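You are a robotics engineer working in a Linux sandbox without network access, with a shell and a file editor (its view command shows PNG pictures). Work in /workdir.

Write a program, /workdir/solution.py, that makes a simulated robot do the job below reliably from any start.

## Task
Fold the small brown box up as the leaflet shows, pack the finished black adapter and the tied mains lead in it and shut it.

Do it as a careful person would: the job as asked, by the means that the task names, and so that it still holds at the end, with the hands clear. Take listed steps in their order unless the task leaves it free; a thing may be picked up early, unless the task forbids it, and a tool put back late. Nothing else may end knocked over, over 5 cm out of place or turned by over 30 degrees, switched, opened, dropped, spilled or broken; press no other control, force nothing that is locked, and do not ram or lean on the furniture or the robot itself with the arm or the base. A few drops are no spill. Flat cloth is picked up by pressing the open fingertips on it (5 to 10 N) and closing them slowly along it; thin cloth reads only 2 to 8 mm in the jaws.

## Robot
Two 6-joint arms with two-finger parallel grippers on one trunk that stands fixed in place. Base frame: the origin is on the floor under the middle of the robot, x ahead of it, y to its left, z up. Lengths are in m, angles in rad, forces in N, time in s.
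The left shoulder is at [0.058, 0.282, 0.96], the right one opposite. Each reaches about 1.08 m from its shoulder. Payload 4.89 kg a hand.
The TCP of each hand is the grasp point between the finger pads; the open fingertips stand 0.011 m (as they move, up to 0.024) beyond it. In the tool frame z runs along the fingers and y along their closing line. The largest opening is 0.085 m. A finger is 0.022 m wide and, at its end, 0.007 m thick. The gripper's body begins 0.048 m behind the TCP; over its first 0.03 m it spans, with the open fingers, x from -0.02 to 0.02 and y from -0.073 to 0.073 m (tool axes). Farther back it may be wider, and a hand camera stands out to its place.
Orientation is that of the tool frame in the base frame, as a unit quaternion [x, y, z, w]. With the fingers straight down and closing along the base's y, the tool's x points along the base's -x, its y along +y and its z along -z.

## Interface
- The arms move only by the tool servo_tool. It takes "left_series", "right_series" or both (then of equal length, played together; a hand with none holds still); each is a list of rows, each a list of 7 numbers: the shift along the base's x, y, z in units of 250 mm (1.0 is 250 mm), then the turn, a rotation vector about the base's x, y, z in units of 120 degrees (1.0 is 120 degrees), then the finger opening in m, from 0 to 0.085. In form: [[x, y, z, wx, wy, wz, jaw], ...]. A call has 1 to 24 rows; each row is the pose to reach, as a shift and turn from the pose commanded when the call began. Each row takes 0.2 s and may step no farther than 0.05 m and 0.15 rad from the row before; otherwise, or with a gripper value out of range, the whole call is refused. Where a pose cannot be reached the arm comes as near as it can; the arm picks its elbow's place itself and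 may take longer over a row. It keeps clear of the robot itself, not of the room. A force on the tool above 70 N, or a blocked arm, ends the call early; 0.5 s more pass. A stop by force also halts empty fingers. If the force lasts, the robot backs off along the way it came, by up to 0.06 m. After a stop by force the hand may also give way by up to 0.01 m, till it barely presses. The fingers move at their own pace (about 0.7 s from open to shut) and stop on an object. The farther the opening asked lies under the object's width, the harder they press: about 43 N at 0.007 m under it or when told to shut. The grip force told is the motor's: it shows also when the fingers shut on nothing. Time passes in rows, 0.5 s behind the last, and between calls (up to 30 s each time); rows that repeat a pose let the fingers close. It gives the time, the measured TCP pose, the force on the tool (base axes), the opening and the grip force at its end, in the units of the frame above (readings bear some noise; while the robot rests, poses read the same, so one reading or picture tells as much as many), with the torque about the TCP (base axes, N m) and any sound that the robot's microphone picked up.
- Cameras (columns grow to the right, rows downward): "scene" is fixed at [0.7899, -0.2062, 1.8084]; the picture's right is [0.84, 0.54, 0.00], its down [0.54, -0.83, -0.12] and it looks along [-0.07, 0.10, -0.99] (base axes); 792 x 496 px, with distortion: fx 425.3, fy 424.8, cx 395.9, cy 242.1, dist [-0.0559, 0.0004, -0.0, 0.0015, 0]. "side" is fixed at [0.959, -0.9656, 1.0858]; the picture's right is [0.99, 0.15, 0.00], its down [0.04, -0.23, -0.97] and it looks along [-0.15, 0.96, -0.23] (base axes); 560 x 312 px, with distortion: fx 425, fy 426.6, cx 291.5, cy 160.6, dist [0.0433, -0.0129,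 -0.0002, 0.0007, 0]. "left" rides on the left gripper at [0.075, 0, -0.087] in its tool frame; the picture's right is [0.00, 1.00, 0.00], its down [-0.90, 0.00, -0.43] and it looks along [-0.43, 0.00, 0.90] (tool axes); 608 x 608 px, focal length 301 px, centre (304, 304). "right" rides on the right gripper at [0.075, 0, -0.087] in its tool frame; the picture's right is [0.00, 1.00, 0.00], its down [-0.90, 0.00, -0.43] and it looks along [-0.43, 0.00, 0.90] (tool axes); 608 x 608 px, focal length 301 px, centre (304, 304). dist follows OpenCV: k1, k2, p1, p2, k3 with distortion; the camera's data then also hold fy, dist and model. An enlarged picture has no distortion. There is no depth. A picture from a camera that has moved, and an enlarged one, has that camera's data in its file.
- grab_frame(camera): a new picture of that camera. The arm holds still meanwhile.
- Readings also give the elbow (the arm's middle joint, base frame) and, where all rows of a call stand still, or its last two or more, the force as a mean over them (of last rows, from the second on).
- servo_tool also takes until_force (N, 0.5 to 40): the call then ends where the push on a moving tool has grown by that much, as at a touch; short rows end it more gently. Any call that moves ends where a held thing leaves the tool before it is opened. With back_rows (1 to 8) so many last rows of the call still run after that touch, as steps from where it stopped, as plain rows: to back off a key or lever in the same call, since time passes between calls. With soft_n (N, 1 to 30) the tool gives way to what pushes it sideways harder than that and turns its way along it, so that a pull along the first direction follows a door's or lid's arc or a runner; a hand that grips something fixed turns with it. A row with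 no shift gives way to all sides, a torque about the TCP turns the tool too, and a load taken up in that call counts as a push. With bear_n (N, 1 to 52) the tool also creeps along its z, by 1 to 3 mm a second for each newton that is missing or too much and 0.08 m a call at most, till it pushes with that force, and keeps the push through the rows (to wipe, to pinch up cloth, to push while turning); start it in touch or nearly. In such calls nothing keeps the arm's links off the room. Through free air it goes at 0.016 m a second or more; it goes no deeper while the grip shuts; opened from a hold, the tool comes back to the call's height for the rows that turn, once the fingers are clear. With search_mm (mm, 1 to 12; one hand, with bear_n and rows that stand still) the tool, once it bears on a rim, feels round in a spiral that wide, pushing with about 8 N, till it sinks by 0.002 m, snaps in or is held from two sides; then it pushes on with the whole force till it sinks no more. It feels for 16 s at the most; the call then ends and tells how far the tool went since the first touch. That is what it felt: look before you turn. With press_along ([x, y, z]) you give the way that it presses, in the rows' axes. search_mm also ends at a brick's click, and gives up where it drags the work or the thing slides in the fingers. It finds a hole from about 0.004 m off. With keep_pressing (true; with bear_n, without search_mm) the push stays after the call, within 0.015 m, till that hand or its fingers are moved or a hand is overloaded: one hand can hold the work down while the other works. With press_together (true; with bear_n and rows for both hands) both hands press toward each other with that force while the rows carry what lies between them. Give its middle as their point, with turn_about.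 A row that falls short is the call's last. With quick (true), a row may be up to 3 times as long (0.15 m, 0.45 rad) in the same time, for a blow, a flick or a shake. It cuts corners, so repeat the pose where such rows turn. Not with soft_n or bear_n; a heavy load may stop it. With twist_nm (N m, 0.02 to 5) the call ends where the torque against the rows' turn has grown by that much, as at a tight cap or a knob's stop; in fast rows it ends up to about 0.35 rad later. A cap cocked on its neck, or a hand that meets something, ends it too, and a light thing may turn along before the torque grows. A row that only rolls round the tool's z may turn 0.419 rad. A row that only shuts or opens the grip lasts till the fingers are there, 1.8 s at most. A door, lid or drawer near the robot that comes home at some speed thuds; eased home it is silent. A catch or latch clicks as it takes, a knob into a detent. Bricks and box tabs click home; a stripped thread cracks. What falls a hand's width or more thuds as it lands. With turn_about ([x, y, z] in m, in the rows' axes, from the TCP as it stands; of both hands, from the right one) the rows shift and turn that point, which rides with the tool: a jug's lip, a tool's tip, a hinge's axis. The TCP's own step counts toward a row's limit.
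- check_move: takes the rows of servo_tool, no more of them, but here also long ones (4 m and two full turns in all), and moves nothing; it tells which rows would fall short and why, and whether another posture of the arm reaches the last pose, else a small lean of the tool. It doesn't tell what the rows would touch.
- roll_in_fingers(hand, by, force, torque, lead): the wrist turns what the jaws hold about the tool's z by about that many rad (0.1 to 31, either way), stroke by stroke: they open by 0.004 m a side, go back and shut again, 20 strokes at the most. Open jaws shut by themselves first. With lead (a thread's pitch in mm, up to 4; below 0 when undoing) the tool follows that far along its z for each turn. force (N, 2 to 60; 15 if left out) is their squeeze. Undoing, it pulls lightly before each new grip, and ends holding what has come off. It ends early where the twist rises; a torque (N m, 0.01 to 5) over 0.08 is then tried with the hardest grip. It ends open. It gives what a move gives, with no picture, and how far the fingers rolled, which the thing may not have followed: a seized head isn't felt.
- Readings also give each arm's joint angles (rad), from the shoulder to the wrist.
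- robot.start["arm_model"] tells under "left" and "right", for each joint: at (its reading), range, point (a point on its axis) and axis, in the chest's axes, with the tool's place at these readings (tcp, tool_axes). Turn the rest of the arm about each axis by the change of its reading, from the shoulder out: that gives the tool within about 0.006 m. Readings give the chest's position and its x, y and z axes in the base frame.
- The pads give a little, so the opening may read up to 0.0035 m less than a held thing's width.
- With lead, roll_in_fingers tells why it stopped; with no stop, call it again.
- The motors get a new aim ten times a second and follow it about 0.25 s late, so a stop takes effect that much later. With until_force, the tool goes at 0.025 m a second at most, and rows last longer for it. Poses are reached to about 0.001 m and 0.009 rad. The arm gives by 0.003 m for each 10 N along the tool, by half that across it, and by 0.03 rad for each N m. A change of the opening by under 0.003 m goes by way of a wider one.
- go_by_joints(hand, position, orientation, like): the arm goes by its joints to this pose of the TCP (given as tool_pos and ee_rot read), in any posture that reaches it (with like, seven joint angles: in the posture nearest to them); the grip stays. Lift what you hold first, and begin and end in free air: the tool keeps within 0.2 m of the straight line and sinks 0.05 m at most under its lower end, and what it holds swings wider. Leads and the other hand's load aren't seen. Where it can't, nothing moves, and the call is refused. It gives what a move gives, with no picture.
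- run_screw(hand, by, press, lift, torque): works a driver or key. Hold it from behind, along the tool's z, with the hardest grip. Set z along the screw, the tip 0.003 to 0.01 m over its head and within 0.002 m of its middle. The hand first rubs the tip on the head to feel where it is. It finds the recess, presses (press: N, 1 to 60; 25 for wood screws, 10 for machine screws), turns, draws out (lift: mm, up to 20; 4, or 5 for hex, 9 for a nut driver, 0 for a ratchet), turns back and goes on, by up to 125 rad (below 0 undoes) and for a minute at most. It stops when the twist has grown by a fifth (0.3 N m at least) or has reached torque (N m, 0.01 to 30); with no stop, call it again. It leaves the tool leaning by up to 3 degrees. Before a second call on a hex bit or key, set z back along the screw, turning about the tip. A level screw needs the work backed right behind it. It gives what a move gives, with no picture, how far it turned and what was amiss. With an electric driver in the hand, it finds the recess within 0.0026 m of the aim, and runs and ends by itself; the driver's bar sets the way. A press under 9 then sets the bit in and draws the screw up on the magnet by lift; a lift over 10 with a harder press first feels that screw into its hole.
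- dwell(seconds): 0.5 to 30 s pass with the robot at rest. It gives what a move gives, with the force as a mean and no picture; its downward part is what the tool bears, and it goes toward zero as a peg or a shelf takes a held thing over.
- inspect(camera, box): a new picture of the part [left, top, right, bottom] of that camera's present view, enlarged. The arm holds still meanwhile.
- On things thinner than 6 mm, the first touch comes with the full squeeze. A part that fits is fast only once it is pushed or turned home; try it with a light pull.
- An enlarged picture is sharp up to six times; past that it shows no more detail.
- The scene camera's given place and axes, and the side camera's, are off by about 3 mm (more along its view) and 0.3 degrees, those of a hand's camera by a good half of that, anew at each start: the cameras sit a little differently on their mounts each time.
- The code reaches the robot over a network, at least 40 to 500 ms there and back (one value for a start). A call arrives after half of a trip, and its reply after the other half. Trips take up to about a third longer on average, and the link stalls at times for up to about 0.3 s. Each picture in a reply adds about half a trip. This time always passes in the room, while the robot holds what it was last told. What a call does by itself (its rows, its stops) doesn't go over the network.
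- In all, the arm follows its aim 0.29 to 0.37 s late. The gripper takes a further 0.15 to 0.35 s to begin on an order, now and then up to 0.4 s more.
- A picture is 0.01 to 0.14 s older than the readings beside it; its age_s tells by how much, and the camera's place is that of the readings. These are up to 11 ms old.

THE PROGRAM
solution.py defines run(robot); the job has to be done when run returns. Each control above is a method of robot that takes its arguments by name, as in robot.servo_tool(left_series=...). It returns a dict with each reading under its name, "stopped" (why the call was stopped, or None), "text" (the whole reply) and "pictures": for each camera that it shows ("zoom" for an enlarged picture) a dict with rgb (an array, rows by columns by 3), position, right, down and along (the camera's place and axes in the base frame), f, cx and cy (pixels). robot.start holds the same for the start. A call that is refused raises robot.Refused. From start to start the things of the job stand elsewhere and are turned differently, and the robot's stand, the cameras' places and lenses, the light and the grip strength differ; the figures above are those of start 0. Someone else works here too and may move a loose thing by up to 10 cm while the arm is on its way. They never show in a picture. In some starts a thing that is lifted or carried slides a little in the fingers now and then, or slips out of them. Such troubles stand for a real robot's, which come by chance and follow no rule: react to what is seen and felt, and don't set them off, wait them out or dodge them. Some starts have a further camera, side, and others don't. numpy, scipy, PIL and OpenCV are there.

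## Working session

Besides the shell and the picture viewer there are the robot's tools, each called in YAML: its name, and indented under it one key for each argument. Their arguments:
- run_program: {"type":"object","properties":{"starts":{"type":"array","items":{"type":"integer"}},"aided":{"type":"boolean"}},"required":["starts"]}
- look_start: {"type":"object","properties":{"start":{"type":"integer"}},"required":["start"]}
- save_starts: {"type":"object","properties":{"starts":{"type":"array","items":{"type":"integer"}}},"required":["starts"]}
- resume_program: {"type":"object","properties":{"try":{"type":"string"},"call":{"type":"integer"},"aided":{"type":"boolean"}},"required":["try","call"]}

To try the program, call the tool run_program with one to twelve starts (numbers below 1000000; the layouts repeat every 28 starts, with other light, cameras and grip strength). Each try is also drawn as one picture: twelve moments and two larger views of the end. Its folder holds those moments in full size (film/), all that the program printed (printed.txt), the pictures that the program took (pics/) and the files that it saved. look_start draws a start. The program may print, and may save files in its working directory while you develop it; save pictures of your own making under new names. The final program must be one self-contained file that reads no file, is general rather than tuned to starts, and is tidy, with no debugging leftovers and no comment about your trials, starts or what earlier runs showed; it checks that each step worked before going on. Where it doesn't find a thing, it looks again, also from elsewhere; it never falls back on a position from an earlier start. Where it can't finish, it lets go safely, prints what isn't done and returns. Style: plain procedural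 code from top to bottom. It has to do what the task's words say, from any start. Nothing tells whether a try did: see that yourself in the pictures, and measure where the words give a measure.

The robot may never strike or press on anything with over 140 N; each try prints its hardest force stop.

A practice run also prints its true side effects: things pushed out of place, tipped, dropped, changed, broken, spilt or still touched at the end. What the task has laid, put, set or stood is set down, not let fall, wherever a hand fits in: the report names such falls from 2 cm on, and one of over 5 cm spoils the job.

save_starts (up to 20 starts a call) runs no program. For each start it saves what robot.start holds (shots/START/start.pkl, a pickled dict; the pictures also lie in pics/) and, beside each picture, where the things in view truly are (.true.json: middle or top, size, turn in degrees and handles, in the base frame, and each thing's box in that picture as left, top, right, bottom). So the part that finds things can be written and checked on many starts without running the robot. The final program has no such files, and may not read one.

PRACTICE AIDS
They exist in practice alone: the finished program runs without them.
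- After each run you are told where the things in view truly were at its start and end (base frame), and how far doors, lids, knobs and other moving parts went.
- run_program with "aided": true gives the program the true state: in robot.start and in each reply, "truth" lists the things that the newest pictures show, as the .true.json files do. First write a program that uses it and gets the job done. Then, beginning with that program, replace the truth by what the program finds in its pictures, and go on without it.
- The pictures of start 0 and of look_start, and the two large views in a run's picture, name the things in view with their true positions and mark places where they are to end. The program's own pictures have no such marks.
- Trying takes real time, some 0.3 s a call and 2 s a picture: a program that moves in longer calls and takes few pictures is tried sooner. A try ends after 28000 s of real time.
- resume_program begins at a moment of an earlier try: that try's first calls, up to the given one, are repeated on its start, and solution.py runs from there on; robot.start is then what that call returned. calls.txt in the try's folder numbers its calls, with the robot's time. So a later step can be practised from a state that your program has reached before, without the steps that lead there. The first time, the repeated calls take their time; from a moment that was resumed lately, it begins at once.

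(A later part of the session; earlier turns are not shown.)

```bash
cd /workdir && ls && ./sm.sh 041 200 | head -150
```

```text
__pycache__
b.sh
cal_run.py
dev.py
drop.py
ed.py
geo.py
lay.py
lg.sh
mk.sh
mont.py
off.py
parts
pics
pm.py
rs.py
runs
shots
sm.sh
solution.py
src
start0
t1.py
t10.py
t11.py
t12.py
t13.py
t14.py
t15.py
t16.py
t2.py
t3.py
t4.py
t5.py
t6.py
t7.py
t8.py
t9.py
v
22:53:51
== 041_start0
.. RS95; LS95; LS91; RS91; LS91; RS92; FW46;
P Trouble as I tried to roll the front wall over the ears: the tabs did not click into the floor
 FW=90(103) WT=87(1) IW=92(9) B slid to [160 120 156] FW=90(103) WT=87(1) IW=92(9) <click, click> FW90 WT=87(101); WT=87(101); WT=87(101); WT=87(102); B slid to [185 30 168] e1.4 WT=87(99) e1.3 WT=87(99); WT=87(99); WT=87(99); e1.4 WT=87(99) Ca+[-1 1 -5]
   ! 265 727 set_down>travel  r [-20.6 -22.3 114.9] F[-0.5 -0.6 -2.4] j59.8  right hand out of reach, approached as far as the arm can: row 16 (row 16: the arm would meet the other arm; short by 0.006
   ! 266 728 set_down>travel  r [-20.6 -21.9 114.9] F[-0.8 0.4 -2.7] j59.8  right hand out of reach, approached as far as the arm can: row 1 (row 1: the arm would meet the other arm; short by 0.045 m 
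P Trouble as I tried to pack the adapter: an arm fell short of its aim
 e1.3 WT=87(99) Ca- Ca-
P Trouble as I tried to pack the adapter: the adapter is no longer where it was
 e1.3 WT=87(99) Ca- Ca-
P Trouble as I tried to pack the adapter: the adapter is no longer where it was
 e1.5 WT=87(99) Ca- Ca-
P Trouble as I tried to pack the adapter: the adapter is no longer where it was
 e1.4 WT=87(99) Ca-
P Stopped: could not pack the adapter. Not done: pack the adapter, pack the lead, shut the lid.
== 041_start13
 a0.81. Cl+[-1 2 3] RS96; Cl+[1 2 3] T lead [-101 377 -128]. B slid to [200 90 -0]. LS96; LS91; RS92; LS91; RS92; FW48; <click, click> FW90; BW33; BW2; LW93; RW94; FL72; e2.5 BW29; Ca+[-0 -2 4]
DROP adapter [ 11. -33. 104.] 6
DROP-> [  1. -30.  31.] yaw -92 tilt 90 [0.742, 0.8]
P Trouble as I tried to pack the adapter: dropped on purpose
 e2.7 Ca- Ca- Ca- Ca- Ca-
P Trouble as I tried to pack the adapter: the adapter was not found
 e3.2 Ca- Ca- Ca- Ca- Ca-
P Trouble as I tried to pack the adapter: the adapter was not found
 a0.83 e1.9 Ca- Ca- Ca- Ca- Ca-
P Trouble as I tried to pack the adapter: the adapter was not found
 e3.0 Ca- Ca- Ca- Ca- Ca-
P Stopped: could not pack the adapter. Not done: pack the adapter, pack the lead, shut the lid.
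== 041_start14
 a0.69. RS95; B slid to [170 0 -0]. LS96; LS91; RS92; LS91; RS92; FW48 IW=12(2);
   ! 131 366 f>roll_front_wall  r [ -0.4 -56.8 61.2] F[ 0.4 -3.1 1.2] j31.0 WT=14 BW=0 right hand out of reach, approached as far as the arm can: row 1 (row 1: joint 6 at its end (1 is at the shoulder
P Stopped: row 1 steps farther than a row can; nothing moved. Not done: roll the front wall over the ears, raise the back wall, lay the lid back, fold up the left wing, fold up the right wing, fold up
== 041_start19
.. Cl+[1 -0 1] RS95; B slid to [170 0 -12]. LS95; LS92; RS91; LS91; RS91; Ca+[-2 1 -4] T adapter [ 87 -313 -168]. FW47 IW=12(2); <click, click> e1.5 FW90; BW33; BW2; LW92; B slid to [170 0 -0]. RW93; FL74; Cl+[0 -1 1] T lead [-14 427 45]. BW28; Ca+[-1 -1 -4]
DROP adapter [-20. -82. 105.] -5
DROP-> [-27. -94.  29.] yaw 169 tilt 90 [0.74, 0.798]
P Trouble as I tried to pack the adapter: dropped on purpose
. Ca- Ca-
P Trouble as I tried to pack the adapter: the adapter was not found
. Ca- Ca-
P Trouble as I tried to pack the adapter: the adapter was not found
. Ca- Ca-
P Trouble as I tried to pack the adapter: the adapter was not found
 a0.84 Ca- Ca-
P Stopped: could not pack the adapter. Not done: pack the adapter, pack the lead, shut the lid.
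== 041_start22
.. LS96; RS96; LS92; RS90; LS92; RS91; B slid to [170 0 -12]. FW48 IW=12(1); <click, click> FW90; BW33; BW1; LW93; RW92; FL73; BW28;. Ca+[-1 -2 3]
DROP adapter [  31. -107.  104.] 17
   ! 234 673 set_down>set_jaw  r [ 30.8 -107.1 117.1] F[-0.4 0.4 0. ] j84.7  heard: thud
DROP-> [  21. -107.   24.] yaw -13 tilt 0 [0.74, 0.787]
P Trouble as I tried to pack the adapter: dropped on purpose
. B slid to [179 25 -11] BW28 Ca+[-1 -2 3] T adapter [10 4 -0]. Ca+[-0 -1 -1].; Cl+[-1 -1 -1]
DROP lead [ 54. 246. 176.] 4
   ! 279 771 set_down>set_jaw  l [ 54.3 249.2 188.7] F[-0.8 -0.7 0.2] j84.9  heard: thud
DROP-> [-12. 225.  14.] yaw 99 tilt 178 [0.737, 0.77]
P Trouble as I tried to pack the lead: dropped on purpose
 a0.79 e3.4 Cl- Cl-
P Trouble as I tried to pack the lead: the lead was not found
. Cl- Cl-
P Trouble as I tried to pack the lead: the lead was not found
. Cl- Cl-
P Trouble as I tried to pack the lead: the lead was not found
. Cl- Cl- Cl-
P Stopped: could not pack the lead. Not done: pack the lead, shut the lid.
== 041_start27
.. LS96; B slid to [160 -60 -12]. RS96; LS91; RS91; LS91; RS92; FW48; <click, click> FW90 WT=87(96); BW33; BW1; LW93; RW94; WT=87(97); WT=87(97); e1.3 WT=87(97) Ca+[-2 0 -1]
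DROP adapter [ 18. -27. 105.] 1
DROP-> [ 5. -6. 31.] yaw 152 tilt 90 [0.742, 0.8]
P Trouble as I tried to pack the adapter: dropped on purpose
 WT=88(97) Ca-
P Trouble as I tried to pack the adapter: the adapter was not found
 e1.3 WT=88(97) Ca-
P Trouble as I tried to pack the adapter: the adapter was not found
 WT=88(97) Ca-
P Trouble as I tried to pack the adapter: the adapter was not found
 WT=88(98)
   ! 327 849 hover_and_look>travel  l [-106.5 423.4 332.8] F[-0.4 -0.4 0.3] j85.0 r [-221.2 362.5 154.2] F[0.3 0.4 0.5] j85.0  left hand out of reach, approached as far as the arm can: row 3 (row 3: t
   ! 328 850 hover_and_look>travel  l [-106.6 423.6 332.9] F[ 1. 0.4 -0.2] j85.0 r [-220.8 362.4 154.5] F[ 0.1 -0.2 0.4] j85.0  left hand out of reach, approached as far as the arm can: row 1 (row 1: 
 Ca- Ca-
P Stopped: could not pack the adapter. Not done: pack the adapter, pack the lead, shut the lid.
== 041_start5
.. Cl+[-1 -0 0] T lead [-99 324 -135]. LS95; B slid to [160 30 -12]. RS96; LS90; RS91; LS90; RS91; Ca+[-1 -1 -1] T adapter [ 10 -384 -169]. FW48 IW=11(1); <click, click> FW90 WT=88(29); WT=88(32); WT=88(33); WT=88(34); WT=88(35); WT=88(35); WT=88(35); Ca+[-2 0 -4]
DROP adapter [ 40. -92. 109.] -10
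DROP-> [  64. -160.   23.] yaw -154 tilt 180 [0.74, 0.787]
P Trouble as I tried to pack the adapter: dropped on purpose
 WT=88(35) Ca-
P Trouble as I tried to pack the adapter: the adapter was not found
 WT=88(36) Ca-
P Trouble as I tried to pack the adapter: the adapter was not found
 WT=88(36) Ca-
P Trouble as I tried to pack the adapter: the adapter was not found
 WT=88(36) Ca-
P Stopped: could not pack the adapter. Not done: pack the adapter, pack the lead, shut the lid.
== 041_start8
 a0.84. Cl+[-0 0 -1] RS95; B slid to [185 -60 12]. LS95; LS92; RS91; Cl+[-1 -1 -1] T lead [200 480 167]. B slid to [170 120 -0]. LS92; RS92; FW48 IW=12(3); <click, click> FW90; BW32; BW3; LW92; RW93; FL72; BW27; Ca+[0 -3 2]
DROP adapter [ -1. -63. 104.] 5
DROP-> [-17. -98.  29.] yaw 171 tilt 90 [0.74, 0.798]
P Trouble as I tried to pack the adapter: dropped on purpose
 a0.77 FL=71(81) Ca- Ca- Ca- Ca-
P Trouble as I tried to pack the adapter: the adapter is no longer where it was
 a0.75 FL=71(83) Ca- Ca- Ca- Ca-
P Trouble as I tried to pack the adapter: the adapter is no longer where it was
 a0.76 FL=71(83) Ca- Ca- Ca- Ca-
P Trouble as I tried to pack the adapter: the adapter is no longer where it was
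 a0.79 FL=71(84) Ca- Ca- Ca-
P Stopped: could not pack the adapter. Not done: pack the adapter, pack the lead, shut the lid.
```

```bash
cd /workdir && cat parts/10_geometry.py parts/20_arm.py parts/30_motion.py
```

```text
"""Fold the mailer box, pack the adapter and the mains lead in it, and shut it.

Lengths are in mm and angles in degrees, except where the robot is called.
Frames are 4 x 4 matrices; a hand's pose is a pair (frame of the TCP, jaw opening).
Box frame:   origin under the middle of the box's floor, y toward the lid, z up.
Bench frame: origin on the bench's front edge, x toward the leaflet, y to the left, z up.
"""
import re
from contextlib import suppress
from functools import partial
from itertools import product
from types import SimpleNamespace

import cv2
import numpy as np
from scipy import ndimage
from scipy.optimize import least_squares
from scipy.spatial.distance import cdist
from scipy.spatial.transform import Rotation

HANDS = ("left", "right")
OTHER = {"left": "right", "right": "left"}
LEFTWARD = {"left": 1, "right": -1}

job = SimpleNamespace()  # all that is known about the robot and the work; run() fills it


class Setback(Exception):
    """A move, a look or a step went wrong."""


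class ShortOfAim(Setback):
    """An arm could not take a pose."""


# ---------------------------------------------------------------- frames

def shift(x=0.0, y=0.0, z=0.0):
    frame = np.eye(4)
    frame[:3, 3] = x, y, z
    return frame


def turn(axis, angle):
    i, j = {"x": (1, 2), "y": (2, 0), "z": (0, 1)}[axis]
    frame = np.eye(4)
    frame[i, i], frame[j, i] = polar(1.0, angle)
    frame[j, j], frame[i, j] = frame[i, i], -frame[j, i]
    return frame


def turn_by_vector(vector):
    frame = np.eye(4)
    frame[:3, :3] = Rotation.from_rotvec(vector, degrees=True).as_matrix()
    return frame


def turn_between(first, second):
    """Rotation vector that takes the axes of the first frame to those of the second."""
    return Rotation.from_matrix(second[:3, :3] @ first[:3, :3].T).as_rotvec(degrees=True)


def polar(radius, angle):
    return radius * np.cos(np.radians(angle)), radius * np.sin(np.radians(angle))


def heading(vector):
    return np.degrees(np.arctan2(vector[1], vector[0]))


def wrap(angle, period=360.0):
    return (angle + period / 2) % period - period / 2


def placed(x, y, yaw, z=0.0):
    return shift(x, y, z) @ turn("z", yaw)


def carry(frame, points):
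    return np.asarray(points, float) @ frame[:3, :3].T + frame[:3, 3]


def within(outer, frame):
    """x, y and yaw of a frame as seen from another."""
    relative = np.linalg.inv(outer) @ frame
    return relative[0, 3], relative[1, 3], heading(relative[:, 0])


def lifted(points, z):
    points = np.asarray(points, float)
    return np.concatenate([points, np.full(points.shape[:-1] + (1,), z)], axis=-1)


def rectangle(x0, x1, y0, y1):
    return np.array([(x0, y0), (x1, y0), (x1, y1), (x0, y1)], float)


# ---------------------------------------------------------------- the box's cutting pattern

CARD = 1.5
BLANK_MIDDLE = 52.0


def cutting_pattern():
    """For each panel: the panel it hangs on, its hinge frame (x points outward), its outline."""
    panels = {
        "floor": (None, np.eye(4), rectangle(-86, 86, -62.2, 62.2)),
        "front wall": ("floor", placed(0, -62.2, -90), rectangle(-86, 86, -117.9, -62.2)),
        "wall top": ("front wall", placed(0, -117.9, -90), rectangle(-85, 85, -122.8, -117.9)),
        "inner wall": ("wall top", placed(0, -122.8, -90),
                       np.array([(-81, -178.6), (81, -178.6), (84, -122.8), (-84, -122.8)])),
        "back wall": ("floor", placed(0, 62.2, 90), rectangle(-86, 86, 62.2, 118.2)),
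        "lid": ("back wall", placed(0, 118.2, 90), rectangle(-83, 83, 118.2, 235.4)),
        "flap": ("lid", placed(0, 235.4, 90),
                 np.array([(-78.5, 235.4), (78.5, 235.4), (66.5, 284.5), (-66.5, 284.5)])),
    }
    ear = np.array([(88, 60), (141, 60), (141, 100), (131, 120), (88, 120)])
    wing = np.array([(83, 123.5), (92, 125), (102, 131.5), (113, 144), (131.5, 175),
                     (131.5, 212), (83, 230.5)])
    for side, x in (("left", -1), ("right", 1)):
        outward = 90 - 90 * x
        panels[f"{side} side"] = ("floor", placed(86 * x, 0, outward),
                                  rectangle(86 * x, 142 * x, -60, 60))
        panels[f"{side} wing"] = ("lid", placed(82.5 * x, 194, outward), wing * (x, 1))
        for end, y in (("front", -1), ("back", 1)):
            panels[f"{side} {end} ear"] = (f"{side} side", placed(86 * x, 60 * y, 90 * y),
                                           ear * (x, y))
    return panels


PANELS = cutting_pattern()


def panel_frames(angles):
    """The frames that take each panel from the flat blank to its folded place."""
    frames = {None: np.eye(4)}
    for name, (parent, hinge, _) in PANELS.items():
        axis = hinge @ shift(z=CARD / 2)
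        frames[name] = frames[parent] @ axis @ turn("y", -angles.get(name, 0)) @ np.linalg.inv(axis)
    return frames


def panel_outlines(box, angles):
    frames = panel_frames(angles)
    return [carry(box @ frames[name], lifted(PANELS[name][2], CARD / 2)) for name in PANELS]


def rim_points(spacing):
    """Points along the panels' edges in the flat blank: their panels' numbers, places and directions."""
    found = []
    for number, (_, _, outline) in enumerate(PANELS.values()):
        for start, end in zip(outline, np.roll(outline, -1, axis=0)):
            length = np.linalg.norm(end - start)
            found += [(number, start + (end - start) * distance / length, (end - start) / length)
                      for distance in np.arange(3, length - 2, spacing)]
    numbers, places, directions = map(np.array, zip(*found))
    return numbers, lifted(places, CARD / 2), lifted(directions, 0)


FINE_RIM, COARSE_RIM = rim_points(4), rim_points(25)


def folded(box, angles, numbers, points):
    """Where points of the flat blank, on the panels with these numbers, are in the folded box."""
    frames = (box @ np.array(list(panel_frames(angles).values())[1:]))[numbers]
    return np.einsum("nij,nj->ni", frames[:, :3, :3], points) + frames[:, :3, 3]


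# ---------------------------------------------------------------- hands and arms

UPPER_ARM, FOREARM, WRIST_ASIDE, WRIST_AHEAD, WRIST_TO_TCP = 425.0, 392.0, 134.0, 100.0, 242.0
HALF_FINGER = 11.0
ARM_MARGINS = np.outer([32] * 18 + [-4] * 36, (0, 0, 0, 1))  # the robot keeps wide of its upper arms
BACK_MARGINS = np.outer([10] * 40 + [-10] * 14, (0, 0, 0, 1))  # joints have corners; hands are slim
LEAFLET_LEAN, LEAFLET_WIDTH, LEAFLET_HEIGHT, WALL_DISTANCE = 20.0, 425.0, 290.0, 520.0


def tip_length(jaw):
    """How far the fingertips stand beyond the TCP; they swing forward as the jaws close."""
    return 11 + 0.93 * (np.sqrt(57.15 ** 2 - (jaw / 2 - 4.9) ** 2) - 43)


def hand_pose(frame, point, camera, lean=0.0, toward=0.0, jaw=0.0, corner=(0.0, 0.0)):
    """The pose that puts the fingertips, or a corner of them (tool x, y), on a point of a frame.

    The hand points down with its camera at the heading `camera`, and its wrist leans over by
    `lean` to the heading `toward`."""
    tilt = turn("z", toward) @ turn("y", lean) @ turn("z", camera - toward) @ turn("x", 180)
    return frame @ shift(*point) @ tilt @ shift(-corner[0], -corner[1], -tip_length(jaw)), jaw


def tip_of(pose):
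    return carry(pose[0], (0, 0, tip_length(pose[1])))


def raised(pose, height):
    return shift(z=height) @ pose[0], pose[1]


def with_jaw(pose, jaw):
    return pose[0], jaw


def beads(start, end, radius, count):
    """A limb as a row of spheres (x, y, z, radius)."""
    return lifted(start + np.outer(np.arange(count) / (count - 1), end - start), radius)


def gap_between(first, second):
    return (cdist(first[:, :3], second[:, :3]) - first[:, 3:] - second[:, 3]).min()


def arm_shape(hand, pose):
    """The arm at a pose as spheres, and how much room its own build leaves it there."""
    across, closing, along, tcp = pose[0][:3].T
    shoulder, side, up = job.shoulder[hand], -LEFTWARD[hand], np.array([0, 0, 1.0])
    wrist = tcp - WRIST_TO_TCP * along
    distance = max(np.hypot(*(wrist - shoulder)[:2]), WRIST_ASIDE)
    pan = heading(wrist - shoulder) - side * np.degrees(np.arcsin(WRIST_ASIDE / distance))
    ahead, inward = lifted([polar(1, pan), polar(side, pan + 90)], 0)
    pivot = (along @ ahead) * up - along[2] * ahead
    pivot /= np.linalg.norm(pivot)
    forearm_end = wrist - WRIST_AHEAD * pivot - WRIST_ASIDE * inward
    span = np.array([ahead, up]) @ (forearm_end - shoulder)
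    length = np.linalg.norm(span)
    cosine = (UPPER_ARM ** 2 + length ** 2 - FOREARM ** 2) / (2 * UPPER_ARM * length)
    out, high = polar(UPPER_ARM, heading(span) + np.degrees(np.arccos(np.clip(cosine, -1, 1))))
    elbow = shoulder + out * ahead + high * up
    near = np.vstack([beads(shoulder - 160 * up, shoulder + 20 * up, 65, 4),
                      beads(shoulder + 40 * inward, shoulder + 158 * inward, 60, 4),
                      beads(shoulder + 138 * inward, elbow + 138 * inward, 50, 10)])
    middle = np.vstack([beads(elbow + 27 * inward, elbow + 147 * inward, 58, 4),
                        beads(elbow + 7 * inward, forearm_end + 7 * inward, 42, 10)])
    knuckle, finger = (40 + pose[1] / 8) * closing, pose[1] / 2 * closing
    far = np.vstack([beads(forearm_end - 13 * inward, forearm_end + 134 * inward, 42, 5),
                     beads(wrist - 70 * pivot, wrist + 10 * pivot, 42, 3),
                     beads(wrist - 20 * along, wrist + 155 * along, 42, 6),
                     beads(tcp - 110 * along + 45 * across, tcp - 92 * along + 78 * across, 22, 2),
                     beads(tcp - 65 * along + knuckle, tcp + finger, 20, 3),
                     beads(tcp - 65 * along - knuckle, tcp - finger, 20, 3)])
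    roll = np.degrees(np.arccos(np.clip(-across @ pivot, -1, 1)))
    mount = lifted([shoulder - 310 * up], 150)
    room = min(UPPER_ARM + FOREARM - 8 - length, length - 156, 3 * (172 - roll),
               gap_between(np.vstack([near, mount]), far[:14]) - 38, gap_between(near, far[14:]) - 26)
    return np.vstack([near, middle, far]), room


def room_at_back(spheres):
    """How far an arm stays from the leaflet and from the wall behind it."""
    x, y, z = carry(np.linalg.inv(job.leaflet), spheres[:, :3]).T
    cosine, sine = polar(1, LEAFLET_LEAN)
    off = [np.maximum(z * sine - x * cosine, 0), np.maximum(abs(y) - LEAFLET_WIDTH / 2, 0),
           np.maximum(z - LEAFLET_HEIGHT, 0)]
    to_wall = WALL_DISTANCE - carry(np.linalg.inv(job.bench), spheres[:, :3])[:, 0]
    return (np.minimum(np.linalg.norm(off, axis=0), to_wall) - spheres[:, 3]).min()


def room_for(hand, poses, other_pose=None):
    """The least room that an arm has over some poses; below zero it can't take them."""
    rooms = []
    other = arm_shape(OTHER[hand], other_pose)[0] + ARM_MARGINS if other_pose else None
    for pose in poses:
        spheres, room = arm_shape(hand, pose)
        rooms += [room, room_at_back(spheres + BACK_MARGINS)]
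        if other_pose:
            rooms.append(gap_between(spheres + ARM_MARGINS, other))
    return min(rooms)


def first_with_room(choices, room_of, wanted):
    """The first of some choices that has the room wanted, else the roomiest; and its room."""
    best = (None, -np.inf)
    for choice in choices:
        room = room_of(choice)
        if room >= wanted:
            return choice, room
        if room > best[1]:
            best = choice, room
    return best


# ---------------------------------------------------------------- moving

ROW_STEP, ROW_TURN, ROWS_A_CALL = 42.0, 8.3, 24


def measured_pose(hand):
    frame = shift(*np.multiply(job.reading[f"{hand}_tool_pos"], 1000))
    frame[:3, :3] = Rotation.from_quat(job.reading[f"{hand}_ee_rot"]).as_matrix()
    return frame, float(np.clip(job.reading[f"{hand}_gripper_width"] * 1000, 0, 85))


def force_on(hand):
    return np.array(job.reading[f"{hand}_contact_force"])


def between(first, second, share):
    frame = turn_by_vector(share * turn_between(first, second)) @ first
    frame[:3, 3] = first[:3, 3] + share * (second[:3, 3] - first[:3, 3])
    return frame


def cut_into_rows(paths, step):
    """Rows {hand: pose} that take the hands through their paths, pose by pose together."""
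    rows, last = [], {hand: job.aim[hand] for hand in paths}
    for index in range(max(map(len, paths.values()))):
        goal = {hand: path[min(index, len(path) - 1)] for hand, path in paths.items()}
        count = 1 + int(max(max(np.linalg.norm((goal[hand][0] - last[hand][0])[:3, 3]) / step,
                                np.linalg.norm(turn_between(last[hand][0], goal[hand][0])) / ROW_TURN)
                            for hand in paths))
        rows += [{hand: (between(last[hand][0], goal[hand][0], (part + 1) / count), goal[hand][1])
                  for hand in paths} for part in range(count)]
        last = goal
    return rows


def servo_row(origin, pose):
    return [*((pose[0] - origin[0])[:3, 3] / 250).tolist(),
            *(turn_between(origin[0], pose[0]) / 120).tolist(), float(pose[1]) / 1000]


def servo_series(rows):
    return {f"{hand}_series": [servo_row(job.aim[hand], row[hand]) for row in rows] for hand in rows[0]}


def follow(paths, step=ROW_STEP, rest=0, **options):
    """Take one or both hands through lists of poses; tells whether an awaited touch ended the move.

    Card that leaves the jaws is no reason to stop; a thing that is being carried is."""
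    rows = cut_into_rows(paths, step)
    rows += rows[-1:] * rest
    while rows:
        batch = rows[:ROWS_A_CALL]
        job.reading = job.robot.servo_tool(**servo_series(batch), **options)
        job.clicked |= "click" in job.reading["text"]
        stopped = job.reading["stopped"]
        fell_short = re.search(r"out of reach.*", job.reading["text"])
        number = re.search(r"row (\d+)", stopped or (fell_short[0] if fell_short else ""))
        done = min(int(number[1]), len(batch)) if number else len(batch)
        job.aim.update(batch[done - 1])
        astray = max(map(miss_of, paths)) > 20
        if stopped or fell_short or astray:
            for hand in paths:
                take_aim(hand)
        if stopped and "as much as was asked" in stopped:
            return True
        if stopped and (job.load or "left the tool" not in stopped):
            raise Setback(stopped)
        if astray and not stopped:
            raise ShortOfAim("an arm fell short of its aim")
        rows = rows[max(done - 1, 1) if stopped else done:]
    return False


def move(hand, *poses, **options):
    return follow({hand: poses}, **options)


def wait(seconds):
    job.reading = job.robot.dwell(seconds=seconds)


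def miss_of(hand):
    """How far a hand is from where it was sent; a degree counts as a millimetre."""
    frame, aim = measured_pose(hand)[0], job.aim[hand][0]
    return np.linalg.norm([(frame - aim)[:3, 3], turn_between(frame, aim)])


def take_aim(hand, trust=1.0):
    """Reckon the next moves from where the hand is, more than from where it was sent."""
    job.aim[hand] = between(job.aim[hand][0], measured_pose(hand)[0], trust), job.aim[hand][1]


def lower_until_touch(hand, pose, force, beyond):
    """Lower a hand to a pose and so far beyond it; gives how far above the pose it came to rest."""
    move(hand, raised(pose, -beyond), until_force=force, step=4)
    return measured_pose(hand)[0][2, 3] - pose[0][2, 3]


def set_jaw(hand, jaw):
    move(hand, with_jaw(job.aim[hand], jaw), rest=3)


def lean_and_roll(hand, pose):
    """A pose's lean as a rotation vector, and its camera's heading on the wrist's own range."""
    along = pose[0][:3, 2]
    lean = np.array([*polar(np.degrees(np.arccos(np.clip(-along[2], -1, 1))), heading(-along) + 90), 0])
    camera = heading((turn_by_vector(-lean) @ pose[0])[:, 0])
    wrist = carry(pose[0], (0, 0, -WRIST_TO_TCP))
    homeward = 180 + heading(wrist - job.shoulder[hand])
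    homeward += LEFTWARD[hand] * heading((np.hypot(*(wrist - job.shoulder[hand])[:2]), WRIST_ASIDE))
    return np.r_[lean, homeward + wrap(camera - homeward)]


def box_shape(box):
    return lifted(folded(box, job.angles, *COARSE_RIM[:2]), 0)


def thing_shape(name, frame):
    thing = THINGS[name]
    ends = [(end - np.sign(end) * thing.width / 3, 0, thing.height - thing.width / 2) for end in thing.ends]
    return beads(*carry(frame, ends), thing.width / 2 + 3, 6)


def over(spheres, pose):
    """A pose, raised as far as a hand and its load need to pass over what lies near it."""
    tip = tip_of(pose)
    near = spheres[np.linalg.norm(spheres[:, :2] - tip[:2], axis=1) < 115 + spheres[:, 3]]
    top = (near[:, 2] + near[:, 3]).max(initial=job.bench[2, 3])
    return raised(pose, max(top + (48 if job.load else 30) - tip[2], 0))


def routes(goals, bow, work):
    """For each hand the poses on a bowed line to its goal, all of them over the work."""
    ends = {hand: [np.r_[tip_of(pose), lean_and_roll(hand, pose)] for pose in (job.aim[hand], goal)]
            for hand, goal in goals.items()}
    count = 1 + int(max(max((np.linalg.norm((end - start)[:3]) + 2 * np.linalg.norm(bow)) / (ROW_STEP - 3),
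                            np.linalg.norm((end - start)[3:]) / (ROW_TURN - 0.5))
                        for start, end in ends.values()))
    paths = {hand: [over(work, job.aim[hand])] for hand in goals}
    for share, (hand, (start, end)) in product(np.arange(1, count + 1) / count, ends.items()):
        state = start + share * (end - start)
        aside = np.sin(np.pi * share) * job.bench[:3, :3] @ np.multiply(bow, (1, LEFTWARD[hand], 1))
        frame = shift(*state[:3] + aside) @ turn_by_vector(state[3:6])
        paths[hand].append(over(work, hand_pose(frame, (0, 0, 0), state[6], jaw=goals[hand][1])))
    return paths


def room_on_the_way(paths):
    """The least room that the arms have along some paths; a thing that is carried must stay over the bench."""
    rooms = []
    for poses in zip(*paths.values()):
        both = {**job.aim, **dict(zip(paths, poses))}
        for hand, pose in zip(paths, poses):
            rooms.append(room_for(hand, [pose], both[OTHER[hand]]))
            if job.load:
                rooms += [room_at_back(beads(*carry(pose[0], [(-50, 0, 15), (50, 0, 15)]), 25, 2)),
                          within(job.bench, pose[0])[0] - 25]
    return min(rooms)


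def travel(goals):
    """Take the hands round each other and the leaflet to their goals, or to above low ones."""
    work = np.vstack([box_shape(job.box)]
                     + [thing_shape(name, frame) for name, frame in job.things.items() if name != job.load])
    bows = [(0, 0, 0), (0, 0, 80)] + [(*polar(size, angle), 0) for size in (70, 150) for angle in range(0, 360, 45)]
    choices = [routes(goals, bow, work) for bow in bows]
    if job.load:
        choices.sort(key=lambda paths: max(tip_of(pose)[2] for path in paths.values() for pose in path) // 25)
    at_ends = room_on_the_way({hand: [path[0], path[-1]] for hand, path in choices[0].items()})
    follow(first_with_room(choices, room_on_the_way, min(15, at_ends - 5))[0], rest=1)
    for hand in goals:
        take_aim(hand, 0.4 if miss_of(hand) < 3 else 1)


def draw_back(hand):
    """Take a hand up and away from the work, in the first direction that its arm allows."""
    frame, jaw = job.aim[hand]
    upward = [(0, 0, 70)] + [(*polar(40, angle), 70) for angle in range(0, 360, 45)]
    retreats = [(frame @ shift(z=-70), jaw)] + [(shift(*offset) @ frame, jaw) for offset in upward]
    for retreat in sorted(retreats, key=lambda pose: -min(room_for(hand, [pose], job.aim[OTHER[hand]]), 8)):
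        check = job.robot.check_move(**servo_series(cut_into_rows({hand: [retreat]}, 15)))
        if "fall short" not in check["text"]:
            move(hand, retreat, step=15)
            return


def let_go():
    """Set down what is still held, open the fingers, and draw both hands back from the work."""
    for hand in HANDS:
        if job.load and job.aim[hand][1] == 0 and measured_pose(hand)[1] > 10:
            lower_until_touch(hand, raised(job.aim[hand], job.bench[2, 3] - tip_of(job.aim[hand])[2]), 4, 0)
    job.load = None
    for hand in HANDS:
        if tip_of(job.aim[hand])[2] < job.bench[2, 3] + 220:
            width = measured_pose(hand)[1]
            if width > 0.8:
                with suppress(Setback):
                    set_jaw(hand, min(width + 12, 85))
            with suppress(Setback):
                draw_back(hand)
```

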